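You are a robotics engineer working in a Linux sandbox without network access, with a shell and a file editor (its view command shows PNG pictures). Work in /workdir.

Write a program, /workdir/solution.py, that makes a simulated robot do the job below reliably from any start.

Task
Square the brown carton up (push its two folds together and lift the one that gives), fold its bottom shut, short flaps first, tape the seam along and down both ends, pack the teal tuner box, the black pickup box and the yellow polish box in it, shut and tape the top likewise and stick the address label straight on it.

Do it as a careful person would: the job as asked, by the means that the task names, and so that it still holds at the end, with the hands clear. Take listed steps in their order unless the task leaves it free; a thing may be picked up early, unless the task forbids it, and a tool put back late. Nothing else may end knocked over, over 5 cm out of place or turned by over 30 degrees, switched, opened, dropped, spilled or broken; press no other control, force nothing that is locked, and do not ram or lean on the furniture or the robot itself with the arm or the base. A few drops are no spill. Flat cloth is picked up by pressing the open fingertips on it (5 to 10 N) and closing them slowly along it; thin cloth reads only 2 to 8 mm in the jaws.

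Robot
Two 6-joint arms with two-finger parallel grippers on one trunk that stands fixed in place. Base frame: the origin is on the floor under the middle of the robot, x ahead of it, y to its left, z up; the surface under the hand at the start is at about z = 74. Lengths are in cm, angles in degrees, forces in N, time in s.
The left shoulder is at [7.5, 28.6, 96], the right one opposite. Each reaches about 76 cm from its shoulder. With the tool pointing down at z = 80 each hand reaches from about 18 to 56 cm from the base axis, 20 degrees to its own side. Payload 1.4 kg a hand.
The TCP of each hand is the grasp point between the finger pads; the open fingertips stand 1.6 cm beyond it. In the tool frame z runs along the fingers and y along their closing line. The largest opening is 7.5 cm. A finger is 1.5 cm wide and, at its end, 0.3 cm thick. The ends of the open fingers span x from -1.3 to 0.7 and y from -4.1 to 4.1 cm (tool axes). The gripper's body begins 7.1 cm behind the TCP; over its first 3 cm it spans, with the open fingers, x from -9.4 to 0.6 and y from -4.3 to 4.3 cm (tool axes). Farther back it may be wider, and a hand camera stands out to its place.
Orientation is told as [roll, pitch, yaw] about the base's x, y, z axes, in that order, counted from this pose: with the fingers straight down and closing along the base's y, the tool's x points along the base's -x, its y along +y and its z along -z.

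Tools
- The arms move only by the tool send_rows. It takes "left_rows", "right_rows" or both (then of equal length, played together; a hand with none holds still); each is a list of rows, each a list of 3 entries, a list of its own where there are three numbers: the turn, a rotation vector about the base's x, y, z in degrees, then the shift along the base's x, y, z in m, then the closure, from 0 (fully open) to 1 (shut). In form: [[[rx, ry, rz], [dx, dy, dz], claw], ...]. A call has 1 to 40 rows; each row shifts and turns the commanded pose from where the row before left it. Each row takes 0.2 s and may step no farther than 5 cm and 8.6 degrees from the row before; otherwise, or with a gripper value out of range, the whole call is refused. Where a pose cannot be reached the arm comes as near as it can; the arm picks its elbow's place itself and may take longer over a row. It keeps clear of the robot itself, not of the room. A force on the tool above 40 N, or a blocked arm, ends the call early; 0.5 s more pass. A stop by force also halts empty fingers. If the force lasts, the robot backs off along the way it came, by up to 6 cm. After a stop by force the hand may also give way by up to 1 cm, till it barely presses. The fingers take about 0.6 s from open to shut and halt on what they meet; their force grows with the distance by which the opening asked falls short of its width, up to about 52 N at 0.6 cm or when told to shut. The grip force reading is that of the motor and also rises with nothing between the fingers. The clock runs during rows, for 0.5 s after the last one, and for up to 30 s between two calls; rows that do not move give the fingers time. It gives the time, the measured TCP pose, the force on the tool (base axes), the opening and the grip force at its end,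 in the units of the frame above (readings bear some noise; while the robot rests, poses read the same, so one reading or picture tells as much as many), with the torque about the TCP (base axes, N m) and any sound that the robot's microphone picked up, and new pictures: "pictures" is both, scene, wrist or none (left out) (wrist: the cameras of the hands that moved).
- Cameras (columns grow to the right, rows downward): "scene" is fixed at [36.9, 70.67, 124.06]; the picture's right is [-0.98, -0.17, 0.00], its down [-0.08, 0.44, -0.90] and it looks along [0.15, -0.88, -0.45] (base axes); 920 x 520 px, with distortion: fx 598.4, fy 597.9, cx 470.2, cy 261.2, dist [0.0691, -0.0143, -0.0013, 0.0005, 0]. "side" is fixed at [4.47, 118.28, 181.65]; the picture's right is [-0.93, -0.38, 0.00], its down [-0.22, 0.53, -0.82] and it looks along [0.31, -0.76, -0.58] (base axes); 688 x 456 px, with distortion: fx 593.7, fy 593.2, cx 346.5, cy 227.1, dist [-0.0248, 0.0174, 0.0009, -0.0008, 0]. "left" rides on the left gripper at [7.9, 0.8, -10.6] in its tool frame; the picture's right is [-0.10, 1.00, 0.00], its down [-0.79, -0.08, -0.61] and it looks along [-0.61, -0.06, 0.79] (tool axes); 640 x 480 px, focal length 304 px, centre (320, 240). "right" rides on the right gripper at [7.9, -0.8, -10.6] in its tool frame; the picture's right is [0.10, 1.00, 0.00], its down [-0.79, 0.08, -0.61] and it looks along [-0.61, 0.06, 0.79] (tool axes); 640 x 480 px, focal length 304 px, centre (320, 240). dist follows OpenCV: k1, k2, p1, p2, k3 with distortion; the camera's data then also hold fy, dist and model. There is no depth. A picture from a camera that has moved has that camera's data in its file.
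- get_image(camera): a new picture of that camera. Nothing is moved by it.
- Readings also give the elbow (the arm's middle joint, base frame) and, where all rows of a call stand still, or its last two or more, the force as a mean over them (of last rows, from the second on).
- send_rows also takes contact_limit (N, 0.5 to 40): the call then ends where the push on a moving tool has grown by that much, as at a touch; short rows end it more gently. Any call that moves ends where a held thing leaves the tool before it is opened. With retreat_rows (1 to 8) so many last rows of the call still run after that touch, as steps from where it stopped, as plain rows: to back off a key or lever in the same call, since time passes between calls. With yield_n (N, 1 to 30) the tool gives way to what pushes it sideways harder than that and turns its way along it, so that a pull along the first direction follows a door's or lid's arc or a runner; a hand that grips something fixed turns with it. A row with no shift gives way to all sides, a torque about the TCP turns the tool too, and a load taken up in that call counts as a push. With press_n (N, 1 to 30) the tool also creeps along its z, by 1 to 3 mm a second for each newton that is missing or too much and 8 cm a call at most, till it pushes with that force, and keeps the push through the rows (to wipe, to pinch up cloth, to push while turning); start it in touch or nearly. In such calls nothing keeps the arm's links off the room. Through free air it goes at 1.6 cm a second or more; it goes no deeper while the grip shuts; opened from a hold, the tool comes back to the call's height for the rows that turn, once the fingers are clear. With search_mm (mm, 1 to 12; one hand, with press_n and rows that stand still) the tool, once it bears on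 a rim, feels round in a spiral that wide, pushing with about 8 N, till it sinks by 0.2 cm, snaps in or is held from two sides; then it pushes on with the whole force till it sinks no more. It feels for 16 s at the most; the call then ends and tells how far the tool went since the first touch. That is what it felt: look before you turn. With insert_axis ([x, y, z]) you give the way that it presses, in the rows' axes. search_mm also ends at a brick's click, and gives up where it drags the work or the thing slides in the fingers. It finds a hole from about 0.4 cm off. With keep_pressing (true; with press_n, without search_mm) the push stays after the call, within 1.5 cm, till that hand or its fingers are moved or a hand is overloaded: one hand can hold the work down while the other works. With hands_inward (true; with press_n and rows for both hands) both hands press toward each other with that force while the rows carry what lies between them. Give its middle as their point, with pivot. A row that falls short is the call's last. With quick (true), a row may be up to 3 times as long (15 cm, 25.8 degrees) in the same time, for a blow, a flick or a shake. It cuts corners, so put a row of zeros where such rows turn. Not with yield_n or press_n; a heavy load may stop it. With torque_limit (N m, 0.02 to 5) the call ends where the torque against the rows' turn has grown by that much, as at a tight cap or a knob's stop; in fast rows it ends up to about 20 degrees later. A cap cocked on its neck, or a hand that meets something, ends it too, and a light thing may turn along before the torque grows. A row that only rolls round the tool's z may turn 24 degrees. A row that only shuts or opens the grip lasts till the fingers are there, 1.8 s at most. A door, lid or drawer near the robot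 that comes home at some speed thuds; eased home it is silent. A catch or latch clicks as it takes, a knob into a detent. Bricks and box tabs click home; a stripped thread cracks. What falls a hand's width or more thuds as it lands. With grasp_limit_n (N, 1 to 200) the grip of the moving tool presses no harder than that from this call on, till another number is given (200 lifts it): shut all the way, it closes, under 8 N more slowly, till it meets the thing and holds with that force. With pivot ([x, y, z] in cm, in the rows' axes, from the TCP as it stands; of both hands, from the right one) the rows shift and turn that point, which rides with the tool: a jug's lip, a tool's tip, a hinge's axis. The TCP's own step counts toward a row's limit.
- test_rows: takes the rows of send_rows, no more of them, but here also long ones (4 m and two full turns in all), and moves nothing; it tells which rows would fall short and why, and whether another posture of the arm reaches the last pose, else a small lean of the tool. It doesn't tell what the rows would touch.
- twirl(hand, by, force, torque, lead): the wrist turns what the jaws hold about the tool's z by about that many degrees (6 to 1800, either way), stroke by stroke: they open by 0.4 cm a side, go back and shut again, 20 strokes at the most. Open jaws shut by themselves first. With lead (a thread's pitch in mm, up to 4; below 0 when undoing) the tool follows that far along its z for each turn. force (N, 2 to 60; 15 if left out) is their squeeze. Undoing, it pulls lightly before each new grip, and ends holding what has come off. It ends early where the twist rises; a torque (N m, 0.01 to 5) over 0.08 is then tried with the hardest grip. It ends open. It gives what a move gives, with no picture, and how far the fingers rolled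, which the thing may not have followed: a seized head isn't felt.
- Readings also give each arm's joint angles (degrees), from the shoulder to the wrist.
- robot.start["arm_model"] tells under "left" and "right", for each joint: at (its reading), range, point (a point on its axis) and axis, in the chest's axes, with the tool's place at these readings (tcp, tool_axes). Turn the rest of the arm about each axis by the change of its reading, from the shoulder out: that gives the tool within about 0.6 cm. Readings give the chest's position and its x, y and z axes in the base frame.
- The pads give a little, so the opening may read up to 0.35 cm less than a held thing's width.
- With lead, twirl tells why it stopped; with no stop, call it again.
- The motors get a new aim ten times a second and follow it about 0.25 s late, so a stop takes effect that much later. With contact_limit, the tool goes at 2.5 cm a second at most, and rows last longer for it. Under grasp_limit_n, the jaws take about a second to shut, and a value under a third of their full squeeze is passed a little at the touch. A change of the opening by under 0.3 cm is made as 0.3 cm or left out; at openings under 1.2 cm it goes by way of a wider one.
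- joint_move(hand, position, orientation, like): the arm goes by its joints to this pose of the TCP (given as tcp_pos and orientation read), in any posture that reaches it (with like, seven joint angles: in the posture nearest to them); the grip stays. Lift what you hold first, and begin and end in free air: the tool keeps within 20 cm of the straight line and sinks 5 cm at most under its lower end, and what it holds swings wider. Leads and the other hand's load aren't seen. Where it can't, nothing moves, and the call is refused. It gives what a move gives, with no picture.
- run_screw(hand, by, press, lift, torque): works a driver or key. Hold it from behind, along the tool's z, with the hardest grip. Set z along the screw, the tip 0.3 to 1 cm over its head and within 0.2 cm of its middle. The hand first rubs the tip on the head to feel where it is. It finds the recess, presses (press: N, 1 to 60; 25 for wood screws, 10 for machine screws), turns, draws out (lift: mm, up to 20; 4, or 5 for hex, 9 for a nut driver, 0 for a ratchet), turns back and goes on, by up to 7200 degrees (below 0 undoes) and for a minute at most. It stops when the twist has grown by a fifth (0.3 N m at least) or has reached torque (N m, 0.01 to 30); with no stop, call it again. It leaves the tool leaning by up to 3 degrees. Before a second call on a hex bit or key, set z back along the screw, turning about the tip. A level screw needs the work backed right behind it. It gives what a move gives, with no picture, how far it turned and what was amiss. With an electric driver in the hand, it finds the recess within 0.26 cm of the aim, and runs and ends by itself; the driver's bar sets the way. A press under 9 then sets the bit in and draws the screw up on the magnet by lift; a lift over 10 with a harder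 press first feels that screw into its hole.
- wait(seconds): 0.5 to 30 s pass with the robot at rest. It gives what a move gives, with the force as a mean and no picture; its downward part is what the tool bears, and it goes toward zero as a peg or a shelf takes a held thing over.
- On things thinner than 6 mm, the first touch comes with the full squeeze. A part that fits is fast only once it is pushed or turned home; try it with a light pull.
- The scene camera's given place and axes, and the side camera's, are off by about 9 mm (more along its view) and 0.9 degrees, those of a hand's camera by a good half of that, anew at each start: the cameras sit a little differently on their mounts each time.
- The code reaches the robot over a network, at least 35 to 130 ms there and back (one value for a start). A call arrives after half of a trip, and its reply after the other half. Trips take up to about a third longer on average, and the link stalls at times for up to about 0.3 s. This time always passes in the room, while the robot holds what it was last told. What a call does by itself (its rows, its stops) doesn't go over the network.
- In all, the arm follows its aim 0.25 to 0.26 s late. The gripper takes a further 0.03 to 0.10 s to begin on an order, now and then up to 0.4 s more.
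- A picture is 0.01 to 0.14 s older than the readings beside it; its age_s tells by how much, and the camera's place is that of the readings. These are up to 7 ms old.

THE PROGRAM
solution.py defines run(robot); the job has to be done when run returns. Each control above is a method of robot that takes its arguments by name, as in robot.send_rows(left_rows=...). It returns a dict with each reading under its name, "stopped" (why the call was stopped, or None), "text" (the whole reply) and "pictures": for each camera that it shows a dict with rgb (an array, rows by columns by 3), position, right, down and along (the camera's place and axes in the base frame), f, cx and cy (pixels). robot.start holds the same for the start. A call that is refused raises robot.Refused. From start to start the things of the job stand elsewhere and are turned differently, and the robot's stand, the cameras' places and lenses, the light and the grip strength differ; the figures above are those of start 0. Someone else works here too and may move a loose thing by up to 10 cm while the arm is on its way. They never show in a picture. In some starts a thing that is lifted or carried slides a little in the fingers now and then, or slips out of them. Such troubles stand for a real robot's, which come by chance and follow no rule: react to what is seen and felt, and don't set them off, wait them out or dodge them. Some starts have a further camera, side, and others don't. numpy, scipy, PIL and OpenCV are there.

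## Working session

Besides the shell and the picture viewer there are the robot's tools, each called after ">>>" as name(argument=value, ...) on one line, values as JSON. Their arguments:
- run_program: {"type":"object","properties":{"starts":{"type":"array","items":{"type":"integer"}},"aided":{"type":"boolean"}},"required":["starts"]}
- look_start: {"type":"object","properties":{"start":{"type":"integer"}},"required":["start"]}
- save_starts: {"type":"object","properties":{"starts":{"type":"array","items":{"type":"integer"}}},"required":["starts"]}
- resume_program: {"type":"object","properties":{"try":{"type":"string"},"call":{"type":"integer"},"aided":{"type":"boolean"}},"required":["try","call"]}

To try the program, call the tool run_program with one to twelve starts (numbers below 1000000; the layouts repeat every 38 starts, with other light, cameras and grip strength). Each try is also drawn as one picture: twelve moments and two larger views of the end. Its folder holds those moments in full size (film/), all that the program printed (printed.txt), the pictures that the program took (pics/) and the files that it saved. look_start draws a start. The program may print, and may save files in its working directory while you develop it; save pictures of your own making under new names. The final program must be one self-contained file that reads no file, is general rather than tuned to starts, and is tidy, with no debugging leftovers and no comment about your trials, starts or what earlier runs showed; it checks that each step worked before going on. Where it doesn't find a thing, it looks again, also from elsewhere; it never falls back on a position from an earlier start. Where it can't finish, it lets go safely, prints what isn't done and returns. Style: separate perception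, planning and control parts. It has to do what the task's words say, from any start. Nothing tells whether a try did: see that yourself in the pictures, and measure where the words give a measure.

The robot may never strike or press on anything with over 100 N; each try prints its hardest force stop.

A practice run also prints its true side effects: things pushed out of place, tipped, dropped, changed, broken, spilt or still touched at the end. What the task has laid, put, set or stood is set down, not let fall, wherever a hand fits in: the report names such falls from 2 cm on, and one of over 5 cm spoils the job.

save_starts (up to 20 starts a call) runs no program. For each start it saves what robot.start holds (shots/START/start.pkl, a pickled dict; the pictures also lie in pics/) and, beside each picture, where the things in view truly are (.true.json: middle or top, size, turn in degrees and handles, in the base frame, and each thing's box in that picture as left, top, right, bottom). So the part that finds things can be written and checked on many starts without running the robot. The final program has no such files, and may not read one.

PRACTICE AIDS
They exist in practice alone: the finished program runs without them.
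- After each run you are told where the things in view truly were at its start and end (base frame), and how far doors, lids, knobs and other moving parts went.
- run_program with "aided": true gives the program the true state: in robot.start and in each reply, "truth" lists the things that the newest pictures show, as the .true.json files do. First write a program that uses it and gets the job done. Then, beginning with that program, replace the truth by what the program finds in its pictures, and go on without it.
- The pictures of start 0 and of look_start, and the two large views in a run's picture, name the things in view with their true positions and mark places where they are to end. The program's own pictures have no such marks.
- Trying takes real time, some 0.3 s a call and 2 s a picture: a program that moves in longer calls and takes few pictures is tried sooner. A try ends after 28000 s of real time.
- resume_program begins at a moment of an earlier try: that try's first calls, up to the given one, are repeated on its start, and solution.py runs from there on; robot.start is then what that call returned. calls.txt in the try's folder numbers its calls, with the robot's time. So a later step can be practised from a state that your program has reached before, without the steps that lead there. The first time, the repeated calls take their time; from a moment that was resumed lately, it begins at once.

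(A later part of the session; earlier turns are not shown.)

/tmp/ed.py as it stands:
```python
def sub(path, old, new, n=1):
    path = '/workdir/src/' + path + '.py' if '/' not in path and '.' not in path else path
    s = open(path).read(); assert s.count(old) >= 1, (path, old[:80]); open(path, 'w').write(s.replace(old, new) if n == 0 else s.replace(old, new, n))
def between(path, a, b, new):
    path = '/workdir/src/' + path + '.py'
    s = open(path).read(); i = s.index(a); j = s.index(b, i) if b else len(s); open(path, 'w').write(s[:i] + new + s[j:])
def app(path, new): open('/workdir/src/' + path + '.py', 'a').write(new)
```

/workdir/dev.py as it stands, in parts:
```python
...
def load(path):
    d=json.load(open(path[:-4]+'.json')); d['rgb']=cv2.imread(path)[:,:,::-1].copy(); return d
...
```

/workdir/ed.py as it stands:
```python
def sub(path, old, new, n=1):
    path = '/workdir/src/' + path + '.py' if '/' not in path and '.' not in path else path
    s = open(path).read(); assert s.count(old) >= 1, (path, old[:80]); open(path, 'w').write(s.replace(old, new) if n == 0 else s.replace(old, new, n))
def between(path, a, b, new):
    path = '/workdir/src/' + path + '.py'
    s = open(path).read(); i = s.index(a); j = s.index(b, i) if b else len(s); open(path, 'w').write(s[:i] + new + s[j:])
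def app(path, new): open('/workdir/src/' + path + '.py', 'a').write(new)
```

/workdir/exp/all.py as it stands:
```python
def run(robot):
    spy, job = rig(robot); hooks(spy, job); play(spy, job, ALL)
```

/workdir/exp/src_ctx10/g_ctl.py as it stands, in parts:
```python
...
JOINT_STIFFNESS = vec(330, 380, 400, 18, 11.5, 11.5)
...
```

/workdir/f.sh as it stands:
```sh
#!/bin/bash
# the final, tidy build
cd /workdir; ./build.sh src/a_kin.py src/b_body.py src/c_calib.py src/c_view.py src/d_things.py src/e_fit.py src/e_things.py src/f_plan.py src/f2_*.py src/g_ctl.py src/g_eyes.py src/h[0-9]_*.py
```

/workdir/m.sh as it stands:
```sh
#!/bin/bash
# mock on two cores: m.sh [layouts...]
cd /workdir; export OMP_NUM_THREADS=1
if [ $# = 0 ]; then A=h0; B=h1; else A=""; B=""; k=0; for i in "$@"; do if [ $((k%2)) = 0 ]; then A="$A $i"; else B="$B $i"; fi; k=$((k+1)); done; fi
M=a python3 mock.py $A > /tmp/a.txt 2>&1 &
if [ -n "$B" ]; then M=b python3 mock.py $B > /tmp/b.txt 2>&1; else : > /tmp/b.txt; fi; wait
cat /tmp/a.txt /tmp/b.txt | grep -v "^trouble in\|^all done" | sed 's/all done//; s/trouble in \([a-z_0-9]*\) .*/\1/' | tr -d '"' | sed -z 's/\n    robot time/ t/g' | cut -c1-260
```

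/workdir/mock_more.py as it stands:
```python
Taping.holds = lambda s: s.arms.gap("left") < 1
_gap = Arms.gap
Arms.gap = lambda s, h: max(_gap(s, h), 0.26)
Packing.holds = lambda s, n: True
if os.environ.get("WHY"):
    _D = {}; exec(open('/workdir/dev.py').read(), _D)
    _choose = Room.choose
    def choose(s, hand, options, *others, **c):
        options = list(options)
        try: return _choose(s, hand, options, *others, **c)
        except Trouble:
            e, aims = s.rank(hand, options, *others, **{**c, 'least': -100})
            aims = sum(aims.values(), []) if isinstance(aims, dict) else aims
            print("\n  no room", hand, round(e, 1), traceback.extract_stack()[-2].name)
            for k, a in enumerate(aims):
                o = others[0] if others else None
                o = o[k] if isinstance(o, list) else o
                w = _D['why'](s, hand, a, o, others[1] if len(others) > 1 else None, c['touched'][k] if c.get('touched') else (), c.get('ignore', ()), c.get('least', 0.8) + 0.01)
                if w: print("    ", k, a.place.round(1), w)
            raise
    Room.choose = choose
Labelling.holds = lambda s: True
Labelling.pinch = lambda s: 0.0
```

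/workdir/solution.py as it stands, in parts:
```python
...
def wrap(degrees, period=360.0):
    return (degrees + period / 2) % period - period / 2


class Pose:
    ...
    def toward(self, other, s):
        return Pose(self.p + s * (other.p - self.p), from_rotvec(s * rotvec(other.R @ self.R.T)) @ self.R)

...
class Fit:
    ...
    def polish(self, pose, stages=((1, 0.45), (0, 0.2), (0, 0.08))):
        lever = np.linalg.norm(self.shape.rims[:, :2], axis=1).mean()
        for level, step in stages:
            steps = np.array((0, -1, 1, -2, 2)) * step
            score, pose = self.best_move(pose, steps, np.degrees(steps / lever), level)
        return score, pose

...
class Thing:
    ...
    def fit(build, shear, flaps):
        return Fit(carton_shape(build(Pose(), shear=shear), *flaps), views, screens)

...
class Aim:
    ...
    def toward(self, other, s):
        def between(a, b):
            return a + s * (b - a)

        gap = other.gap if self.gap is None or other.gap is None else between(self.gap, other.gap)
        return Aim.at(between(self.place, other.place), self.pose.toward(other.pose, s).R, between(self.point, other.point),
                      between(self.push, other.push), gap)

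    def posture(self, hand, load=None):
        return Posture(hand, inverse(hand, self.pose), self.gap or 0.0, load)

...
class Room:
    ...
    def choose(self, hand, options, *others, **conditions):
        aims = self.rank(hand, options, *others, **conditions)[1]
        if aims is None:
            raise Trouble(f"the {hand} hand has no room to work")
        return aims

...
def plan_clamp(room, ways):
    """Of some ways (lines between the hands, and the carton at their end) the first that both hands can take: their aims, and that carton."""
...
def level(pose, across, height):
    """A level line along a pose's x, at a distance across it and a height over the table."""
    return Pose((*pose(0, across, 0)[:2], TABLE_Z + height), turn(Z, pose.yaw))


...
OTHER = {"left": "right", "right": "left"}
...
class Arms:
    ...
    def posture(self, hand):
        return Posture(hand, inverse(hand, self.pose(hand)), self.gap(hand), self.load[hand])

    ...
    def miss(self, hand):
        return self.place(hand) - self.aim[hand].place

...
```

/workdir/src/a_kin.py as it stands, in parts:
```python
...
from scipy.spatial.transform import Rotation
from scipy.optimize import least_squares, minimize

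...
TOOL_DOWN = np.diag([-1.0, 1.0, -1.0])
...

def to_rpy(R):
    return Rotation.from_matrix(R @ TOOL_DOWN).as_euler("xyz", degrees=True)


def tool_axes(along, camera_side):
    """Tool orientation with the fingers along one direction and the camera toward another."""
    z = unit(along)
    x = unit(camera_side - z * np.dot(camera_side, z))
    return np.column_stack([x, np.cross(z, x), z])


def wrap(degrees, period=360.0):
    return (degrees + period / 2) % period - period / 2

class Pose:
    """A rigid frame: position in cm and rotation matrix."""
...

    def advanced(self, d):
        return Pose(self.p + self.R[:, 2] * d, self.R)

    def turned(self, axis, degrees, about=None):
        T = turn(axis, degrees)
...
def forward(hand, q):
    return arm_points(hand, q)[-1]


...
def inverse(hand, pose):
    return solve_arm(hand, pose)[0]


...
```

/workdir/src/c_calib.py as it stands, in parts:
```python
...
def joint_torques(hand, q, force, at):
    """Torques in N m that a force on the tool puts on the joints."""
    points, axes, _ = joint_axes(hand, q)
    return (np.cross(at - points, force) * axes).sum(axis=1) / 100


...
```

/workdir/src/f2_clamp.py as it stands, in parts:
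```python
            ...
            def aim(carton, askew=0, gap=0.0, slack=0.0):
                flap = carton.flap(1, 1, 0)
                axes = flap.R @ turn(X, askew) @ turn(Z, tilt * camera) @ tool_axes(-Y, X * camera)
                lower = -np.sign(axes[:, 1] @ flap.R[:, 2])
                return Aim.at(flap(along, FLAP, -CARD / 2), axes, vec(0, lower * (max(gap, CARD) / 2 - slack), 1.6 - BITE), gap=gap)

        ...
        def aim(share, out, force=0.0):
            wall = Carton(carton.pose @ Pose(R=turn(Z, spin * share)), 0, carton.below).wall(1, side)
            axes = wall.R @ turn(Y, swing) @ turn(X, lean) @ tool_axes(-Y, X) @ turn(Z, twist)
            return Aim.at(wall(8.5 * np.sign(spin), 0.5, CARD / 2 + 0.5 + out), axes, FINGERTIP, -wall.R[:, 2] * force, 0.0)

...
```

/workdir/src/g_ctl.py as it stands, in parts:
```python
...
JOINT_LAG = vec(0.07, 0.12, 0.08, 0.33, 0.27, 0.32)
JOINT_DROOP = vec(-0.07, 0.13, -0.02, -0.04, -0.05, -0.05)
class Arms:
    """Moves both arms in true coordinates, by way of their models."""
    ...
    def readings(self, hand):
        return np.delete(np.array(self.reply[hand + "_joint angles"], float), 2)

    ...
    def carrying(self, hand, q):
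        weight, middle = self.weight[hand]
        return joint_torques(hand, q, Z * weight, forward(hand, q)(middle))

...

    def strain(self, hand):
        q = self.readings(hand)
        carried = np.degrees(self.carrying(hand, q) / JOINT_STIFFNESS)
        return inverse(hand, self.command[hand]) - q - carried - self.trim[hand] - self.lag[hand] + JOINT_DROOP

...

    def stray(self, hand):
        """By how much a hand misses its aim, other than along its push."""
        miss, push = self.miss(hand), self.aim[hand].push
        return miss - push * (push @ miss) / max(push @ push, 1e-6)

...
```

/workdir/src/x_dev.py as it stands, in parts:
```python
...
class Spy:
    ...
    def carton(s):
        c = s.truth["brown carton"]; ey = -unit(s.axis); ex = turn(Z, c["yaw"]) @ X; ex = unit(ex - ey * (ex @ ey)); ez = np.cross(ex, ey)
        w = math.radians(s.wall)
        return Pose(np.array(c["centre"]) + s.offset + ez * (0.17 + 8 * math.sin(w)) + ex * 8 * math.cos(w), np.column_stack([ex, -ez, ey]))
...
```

```bash
cd /workdir && cat > _p.py <<'EOF'
from ed import *
sub('a_kin','from scipy.optimize import least_squares, minimize','from scipy.optimize import minimize')
sub('a_kin','''def to_rpy(R):
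    return Rotation.from_matrix(R @ TOOL_DOWN).as_euler("xyz", degrees=True)


''','')
sub('a_kin','''    def advanced(self, d):
        return Pose(self.p + self.R[:, 2] * d, self.R)

''','')
between('g_ctl','    def strain(self, hand):','    def stray(self, hand):','')
app('x_dev','''
def to_rpy(R):
    return Rotation.from_matrix(R @ TOOL_DOWN).as_euler("xyz", degrees=True)
def _strain(self, hand):
    q = self.readings(hand)
    carried = np.degrees(self.carrying(hand, q) / JOINT_STIFFNESS)
    return inverse(hand, self.command[hand]) - q - carried - self.trim[hand] - self.lag[hand] + JOINT_DROOP
def _felt(self, hand):
    q = self.readings(hand)
    give = [np.degrees(joint_torques(hand, q, axis, forward(hand, q)(self.aim[hand].point)) / JOINT_STIFFNESS) for axis in (X, Y, Z)]
    return np.linalg.lstsq((np.array(give) / JOINT_LAG).T, _strain(self, hand) / JOINT_LAG, rcond=None)[0]
Arms.felt = _felt
''')
EOF
python3 _p.py; for p in "e_things.py 196,202" "f2_asquare.py 33,36" "f2_asquare.py 44,51" "f2_clamp.py 82,90" "f2_clamp.py 100,106" "f2_clamp.py 110,117" "g_eyes.py 68,72" "h2_folding.py 90,97"; do set -- $p; echo "--- $p"; sed -n "$2p" src/$1; done; grep -n "self.lag\|self.trim" src/g_ctl.py
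```

```text
--- e_things.py 196,202
    for step in (4, 0, 2, 1) if shear else (0,):
        if not step:
            flaps = fit_flaps(build(Pose(), shear=shear), pose, views, flaps, screens)
        _, pose, shear = max(((*fit(build, near, flaps).polish(pose, ((0, 0.25), (0, 0.1))), near) for near in {shear, shear - step, shear + step}),
                             key=lambda item: item[0])
    return pose, build(pose, shear=shear), flaps, fit(build, shear, flaps).agreement(pose)[0]

--- f2_asquare.py 33,36
            yield abs(tilt - 12) / 40 + abs(y - 3) / 10 + abs(twist) / 60, drag_stages(found @ spot, flat @ spot, axes, 2.5)

    return {hand: room.choose(hand, options(hand, x), ignore=(CARTON, "table"), least=0.0, enough=2.0) for hand, x in (("left", -5), ("right", 21))}

--- f2_asquare.py 44,51

    backing = aim(-0.3, 0, down=7)
    return {"above": [aim(-1.2, 8)], "beside": [aim(-0.9, 0.45)], "squeeze": [aim(-0.3, 0.35), backing], "pop": [backing],
            "raise": [backing, aim(-0.3, 0.9, 31, 3), aim(0.3, 2.1, 33, 8)],
            "shove": [aim(0.2, 2.2, 35, 8, share=0.36), aim(-0.2, 1.7, 39, 8, share=0.72), aim(-0.3, 1.1, 43, 8, share=1), aim(-0.3, 0.7, 43, 8, share=1)],
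            "leave": [aim(-2, 2.5, 45, share=1), aim(-8, 9, 40, share=1), aim(-14, 17, 30, share=1)]}


--- f2_clamp.py 82,90
def plan_standing_up(room, tube, goal):
    """A hand, its aims that set the lying tube on its top end as near to a level frame as they can, and the carton there."""
    ends = itertools.product((0, 180, 25, 155, 50, 130, 75, 105), (0, -3, -6), (0, -4, 4))
    best, plan = -math.inf, None
    for cost, spin, back, aside in sorted((abs(wrap(spin, 180)) / 60 - back / 8 + abs(aside) / 8, spin, back, aside) for spin, back, aside in ends):
        end = standing(goal.shifted((back, aside, 0)) @ Pose(R=turn(Z, spin - 180)), OPEN_HEIGHT, tube.shear)
        if best > 1.2 - cost or abs(wrap(end.pose.yaw - tube.pose.yaw)) > 110:
            continue
        space = room.space(np.vstack([outline(carton.hull()) for carton in (*righting(rearing(tube, REARING), end), end)]), [CARTON])
--- f2_clamp.py 100,106
def plan_lift(room, carton, goal):
    """The carton, taken near its top, is lifted a little and carried as far toward a level frame as can be."""
    height = carton.below + SHUT_HEIGHT - 2.8
    return plan_clamp(room, [([level(carton.pose.toward(there.pose, share), 0, height + lift) for share, lift in ((0, 0), (0, 1.2), (1, 1.2), (1, 0))], there)
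                             for there in free_places(room, carton.ground, goal, carton.below)[:-1]])


--- f2_clamp.py 110,117
        def aim(share, out, force=0.0):
            wall = Carton(carton.pose @ Pose(R=turn(Z, spin * share)), 0, carton.below).wall(1, side)
            axes = wall.R @ turn(Y, swing) @ turn(X, lean) @ tool_axes(-Y, X) @ turn(Z, twist)
            return Aim.at(wall(8.5 * np.sign(spin), 0.5, CARD / 2 + 0.5 + out), axes, FINGERTIP, -wall.R[:, 2] * force, 0.0)

        yield abs(lean - 45) / 50 + abs(swing) / 60, [aim(0, 2.2), aim(0, 0.3)] + [aim(share, 0, 2) for share in (0, 0.35, 0.7, 1)] + [aim(1, 2.5)]


--- g_eyes.py 68,72
        heading = Pose(R=tool_axes(Z, target - arm_base(hand))).yaw if heading is None else heading
        options = sight_options(hand, arms.models[hand].mount, target, distance, heading, drop, arms.opening[hand], arms.pose(hand))
        aims = self.room.choose(hand, sorted(options, key=lambda option: option[0]), arms.posture(OTHER[hand]), arms.load[hand], least=2.0, enough=2.6)
        arms.travel(hand, aims[0])
        return arms.look(hand)
--- h2_folding.py 90,97
        arms.settle("right")
        arms.move({"right": hold[1:]}, 0.8)
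        before = self.eyes.carton.pose
        shift, spin = before.gap(self.eyes.standing(SHUT, hands=["left"]).pose)
        if arms.miss("right")[2] > 1.2 or np.linalg.norm(arms.miss("right")) > 2.4 or shift > 1.5 or spin > 6 or not taped and self.eyes.flaps[1].min() < 65:
            raise Trouble("the flaps do not go down")
        self.eyes.shut()
        return aside
19:        self.lag = {hand: JOINT_DROOP for hand in SIDE}
20:        self.command, self.aim, self.trim, self.sounds, self.stopped = {}, {}, {}, [], set()
27:        self.command[hand] = forward(hand, q + np.degrees(self.carrying(hand, q) / JOINT_STIFFNESS) + self.lag[hand] - JOINT_DROOP)
28:        self.trim[hand], self.aim[hand] = np.zeros(6), Aim(self.pose(hand), gap=self.opening[hand])
44:        borne = np.radians(inverse(hand, self.command[hand]) - q - self.lag[hand] + JOINT_DROOP) * JOINT_STIFFNESS
68:            self.lag[hand], last = np.clip(self.lag[hand] + q - last, -JOINT_LAG, JOINT_LAG), q
70:            q = q + torques * JOINT_GIVE + self.lag[hand] + self.trim[hand] - JOINT_DROOP
154:        self.trim[hand] = np.zeros(6)
207:                self.trim[hand] = np.clip(self.trim[hand] + 0.7 * (inverse(hand, goal) - inverse(hand, self.pose(hand))), -4, 4)
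```

```bash
cd /workdir && cat > _p.py <<'EOF'
from ed import *
sub('e_things','''        _, pose, shear = max(((*fit(build, near, flaps).polish(pose, ((0, 0.25), (0, 0.1))), near) for near in {shear, shear - step, shear + step}),
                             key=lambda item: item[0])
''','''        fits = ((*fit(build, near, flaps).polish(pose, ((0, 0.25), (0, 0.1))), near) for near in {shear, shear - step, shear + step})
        _, pose, shear = max(fits, key=lambda item: item[0])
''')
sub('f2_asquare','''least=0.0, enough=2.0) for hand, x in (("left", -5), ("right", 21))}''','''least=0.0, enough=2.0)
            for hand, x in (("left", -5), ("right", 21))}''')
sub('f2_asquare','''share=0.72), aim(-0.3, 1.1, 43, 8, share=1),''','''share=0.72),
                      aim(-0.3, 1.1, 43, 8, share=1),''')
sub('f2_clamp','''    for cost, spin, back, aside in sorted((abs(wrap(spin, 180)) / 60 - back / 8 + abs(aside) / 8, spin, back, aside) for spin, back, aside in ends):
''','''    ranked = sorted((abs(wrap(spin, 180)) / 60 - back / 8 + abs(aside) / 8, spin, back, aside) for spin, back, aside in ends)
    for cost, spin, back, aside in ranked:
''')
sub('f2_clamp','''    return plan_clamp(room, [([level(carton.pose.toward(there.pose, share), 0, height + lift) for share, lift in ((0, 0), (0, 1.2), (1, 1.2), (1, 0))], there)
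''','''    way = ((0, 0), (0, 1.2), (1, 1.2), (1, 0))
    return plan_clamp(room, [([level(carton.pose.toward(there.pose, share), 0, height + lift) for share, lift in way], there)
''')
sub('f2_clamp','''        yield abs(lean - 45) / 50 + abs(swing) / 60, [aim(0, 2.2), aim(0, 0.3)] + [aim(share, 0, 2) for share in (0, 0.35, 0.7, 1)] + [aim(1, 2.5)]
''','''        pushes = [aim(share, 0, 2) for share in (0, 0.35, 0.7, 1)]
        yield abs(lean - 45) / 50 + abs(swing) / 60, [aim(0, 2.2), aim(0, 0.3), *pushes, aim(1, 2.5)]
''')
sub('g_eyes','''        aims = self.room.choose(hand, sorted(options, key=lambda option: option[0]), arms.posture(OTHER[hand]), arms.load[hand], least=2.0, enough=2.6)
''','''        options = sorted(options, key=lambda option: option[0])
        aims = self.room.choose(hand, options, arms.posture(OTHER[hand]), arms.load[hand], least=2.0, enough=2.6)
''')
sub('h2_folding','''        if arms.miss("right")[2] > 1.2 or np.linalg.norm(arms.miss("right")) > 2.4 or shift > 1.5 or spin > 6 or not taped and self.eyes.flaps[1].min() < 65:
''','''        held_up = arms.miss("right")[2] > 1.2 or np.linalg.norm(arms.miss("right")) > 2.4
        if held_up or shift > 1.5 or spin > 6 or not taped and self.eyes.flaps[1].min() < 65:
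''')
EOF
python3 _p.py; ./b.sh exp/e41.py exp/all.py; time SHEAR=5 WHY=1 ./m.sh 21 15; ./f.sh; python3 -m pyflakes solution.py 2>/dev/null; wc -l solution.py; awk 'length>145{print FNR": "length}' solution.py; cp -r src bak/src103; cp solution.py bak/solution103.py
```

```text
21 Beginning a step again: the tape does not stick to the wall.
Beginning a step again: the tape does not stick to the wall.
Beginning a step again: the tape does not stick to the wall. t 501 cpu 30 [!! TROUBLE the tape does not stick to the wall ['do:3055', 'tape:3113', 'tape:2827']\n]
15 Beginning a step again: the tape does not stick to the wall.
Beginning a step again: the tape does not stick to the wall.
Beginning a step again: the tape does not stick to the wall. t 497 cpu 23 [!! TROUBLE the tape does not stick to the wall ['do:3055', 'tape:3113', 'tape:2827']\n]
3173 solution.py
real	0m30.635s
user	0m53.374s
sys	0m0.676s
```

```bash
cd /workdir && grep -n "snap\|sound" mock.py mock_more.py src/g_ctl.py src/h3_taping.py; sed -n '/def tape(/,/^    def [a-z]/p' src/h3_taping.py
```

```text
src/g_ctl.py:20:        self.command, self.aim, self.trim, self.sounds, self.stopped = {}, {}, {}, [], set()
src/g_ctl.py:80:        self.sounds += (self.reply.get("heard") or "").replace(",", " ").split()
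src/h3_taping.py:127:        arms, earlier = self.arms, len(self.arms.sounds)
src/h3_taping.py:132:        return "rip" in arms.sounds[earlier:]
src/h3_taping.py:146:        if "rip" not in arms.sounds:
src/h3_taping.py:172:            if [sound for sound in self.arms.sounds if sound in ("rip", "snap")][-1:] != ["rip"]:
    def tape(self, aside):
        """Tapes the seam while the right hand holds the flaps down; aside are its aims for making way.
        Returns for each end whether the tape was heard to stick all the way there."""
        holding = self.arms.pose("right").p
        self.bring()
        arms, strokes = self.arms, taping_strokes(self.eyes.carton, self.held)
        if np.linalg.norm(arms.pose("right").p - holding) > 0.7:
            raise Trouble("the carton has been pushed off its place")
        arms.settle("left", within=0.4)
        arms.move({"left": strokes["near"]}, 1.0)
        arms.settle("left")
        first = [self.stroke(strokes[name]) for name in ("start", "up")]
        if "rip" not in arms.sounds:
            raise Trouble("the tape does not stick to the wall")
        strokes = taping_strokes(self.follow(), self.held)
        self.stroke(strokes["over"])
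        arms.settle("left", within=0.25)
        for name in ("land", "on"):
            self.stroke(strokes[name])
        arms.move({"right": aside}, 1.0)
        for name in ("along", "beyond"):
            self.stroke(strokes[name])
        arms.settle("left", within=0.25)
        last = [self.stroke(strokes[name]) for name in ("meet", "down")]
        self.cut(strokes)
        arms.move({"right": aside[-2]}, 1.5)
        return all(first), all(last)

    def follow(self):
```

```bash
cd /workdir && cat mock_more.py | cut -c1-200 | head -60; sed -n 8,45p mock.py | cut -c1-220
```

```text
Taping.holds = lambda s: s.arms.gap("left") < 1
_gap = Arms.gap
Arms.gap = lambda s, h: max(_gap(s, h), 0.26)
Packing.holds = lambda s, n: True
if os.environ.get("WHY"):
    _D = {}; exec(open('/workdir/dev.py').read(), _D)
    _choose = Room.choose
    def choose(s, hand, options, *others, **c):
        options = list(options)
        try: return _choose(s, hand, options, *others, **c)
        except Trouble:
            e, aims = s.rank(hand, options, *others, **{**c, 'least': -100})
            aims = sum(aims.values(), []) if isinstance(aims, dict) else aims
            print("\n  no room", hand, round(e, 1), traceback.extract_stack()[-2].name)
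            for k, a in enumerate(aims):
                o = others[0] if others else None
                o = o[k] if isinstance(o, list) else o
                w = _D['why'](s, hand, a, o, others[1] if len(others) > 1 else None, c['touched'][k] if c.get('touched') else (), c.get('ignore', ()), c.get('least', 0.8) + 0.01)
                if w: print("    ", k, a.place.round(1), w)
            raise
    Room.choose = choose
Labelling.holds = lambda s: True
Labelling.pinch = lambda s: 0.0
    Pose, from_rpy, to_rpy, from_rotvec, inverse, Block = (G[k] for k in 'Pose from_rpy to_rpy from_rotvec inverse Block'.split())
    r = pickle.load(open(f'/workdir/shots/{lay}/start.pkl', 'rb')); W = {k: Pose(v.p, v.R) if hasattr(v, 'R') else v for k, v in D['filled'](lay).items()}
    class Robot:
        class Refused(Exception): pass
        def __init__(s):
            s.r = dict(r, truth=[], stopped=None, text='', pictures={}); s.start = dict(s.r); s.width = {'left': 0, 'right': 0}
            s.P = {h: Pose(r[h + '_tcp_pos'], from_rpy(r[h + '_orientation'])) for h in ('left', 'right')}
        def send_rows(s, **k):
            for h in s.P:
                rows = k.get(h + '_rows')
                if not rows: continue
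                assert 1 <= len(rows) <= 40
                for w, d, c in rows:
                    assert np.linalg.norm(w) <= 8.6 and np.linalg.norm(d) <= 0.05 and 0 <= c <= 1
                    s.P[h] = Pose(s.P[h].p + 100 * np.array(d), from_rotvec(w) @ s.P[h].R)
                n = len(rows)
                s.r.update({h + '_tcp_pos': list(s.P[h].p), h + '_orientation': list(to_rpy(s.P[h].R)), h + '_joint angles': list(np.insert(inverse(h, s.P[h]), 2, 0)), h + '_finger_gap': round(7.5 * (1 - c), 2)})
            s.r['t'] += 0.2 * n + 0.6
            return dict(s.r)
        def get_image(s, camera): return dict(s.r, pictures={camera: dict(rgb=np.zeros((480, 640, 3), np.uint8), f=304, cx=320, cy=240)})
        def wait(s, **k): return dict(s.r)
    SHEAR = [int(os.environ['SHEAR'])] if 'SHEAR' in os.environ else []
    e = W.get('table', (W['tape gun'].p[0] - 20, W['tape gun'].p[1] - 77))
    G.update(match_features=lambda v: None, calibrate=lambda v, m: {h: G['ArmModel'](h) for h in G['SIDE']}, find_table=lambda v: Block(Pose((e[0] + 50, e[1] + 100, 54)), (100, 200, 40)),
             find_leaflet=lambda v, t: W.get('leaflet', Pose((e[0] + 41, e[1] + 49, 74))), find=lambda th, *a: W[[n for n, t in G['THINGS'].items() if t is th][0]],
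             tape_contrasts=lambda *a: np.ones(15), fit_carton=lambda forms, guess, *a: (guess, forms[0][0](guess, shear=SHEAR.pop() if SHEAR and len(forms) == 2 else 0), np.array([np.broadcast_to(x, 2) for x in forms[0]
    G['Eyes'].slip = lambda s, v: G['Pose'](); G['Eyes'].label = lambda s: [s.look_at(h, s.carton.pose(0, 0, 5.3), 28, drop=65) for h in G['SIDE']] and s.carton.pose
    G['Eyes'].locate = lambda s, name, views: s.places[name]
    G['Arms'].pose = lambda s, h: s.aim[h].pose if h in getattr(s, 'aim', {}) else s.models[h].tool(s.readings(h))
    G['Squaring'].spread = lambda s: 36.4; G['Carrying'].spread = lambda s: 22.3
    exec(open('/workdir/mock_more.py').read(), G)
    t = time.time(); R = Robot(); print(lay, end=' '); G['run'](R); print('    robot time', round(R.r['t'] - r['t']), 'cpu', round(time.time() - t), [l for l in open('log.txt') if l.startswith('!!')], flush=True)
    os.rename('log.txt', f'log{lay}.txt')
```

```bash
cd /workdir && sed -i "s/s.r\['t'\] += 0.2 \* n + 0.6/s.r['t'] += 0.2 * n + 0.6; s.r['heard'] = 'rip' if traceback_has('stroke') else ''/" mock.py && sed -i '1i def traceback_has(name):\n    import traceback; return any(f.name == name for f in traceback.extract_stack())' mock.py && ./b.sh exp/e41.py exp/all.py; time SHEAR=5 WHY=1 ./m.sh 21 15; ./f.sh; cmp solution.py bak/solution103.py && echo same; sed -n 76,84p src/g_ctl.py; grep -c "rip" runs/100_start*/log.txt
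```

```text
21  t 721 cpu 49 []
15  t 681 cpu 41 []
same
        try:
            self.reply = self.robot.send_rows(**rows, **options)
        except self.robot.Refused:
            return False
        self.sounds += (self.reply.get("heard") or "").replace(",", " ").split()
        return not self.reply["stopped"] and "out of reach" not in self.reply["text"]

    def play(self, tracks, **options):
        """Plays lists of aims, one aim a row."""
runs/100_start100/log.txt:17
runs/100_start101/log.txt:19
runs/100_start121/log.txt:16
runs/100_start123/log.txt:8
runs/100_start129/log.txt:17
runs/100_start135/log.txt:7
runs/100_start142/log.txt:17
runs/100_start92/log.txt:17
runs/100_start98/log.txt:17
runs/100_start99/log.txt:17
real	0m49.513s
user	1m29.886s
sys	0m0.654s
```

```bash
cd /workdir && grep -n "sounds" solution.py
```

```text
1973:        self.command, self.aim, self.trim, self.sounds, self.stopped = {}, {}, {}, [], set()
2033:        self.sounds += (self.reply.get("heard") or "").replace(",", " ").split()
2807:        arms, earlier = self.arms, len(self.arms.sounds)
2812:        return "rip" in arms.sounds[earlier:]
2826:        if "rip" not in arms.sounds:
2852:            if [sound for sound in self.arms.sounds if sound in ("rip", "snap")][-1:] != ["rip"]:
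3110:            self.arms.sounds.clear()
3112:        aside = self.folding.hold_down("rip" in self.arms.sounds)
```

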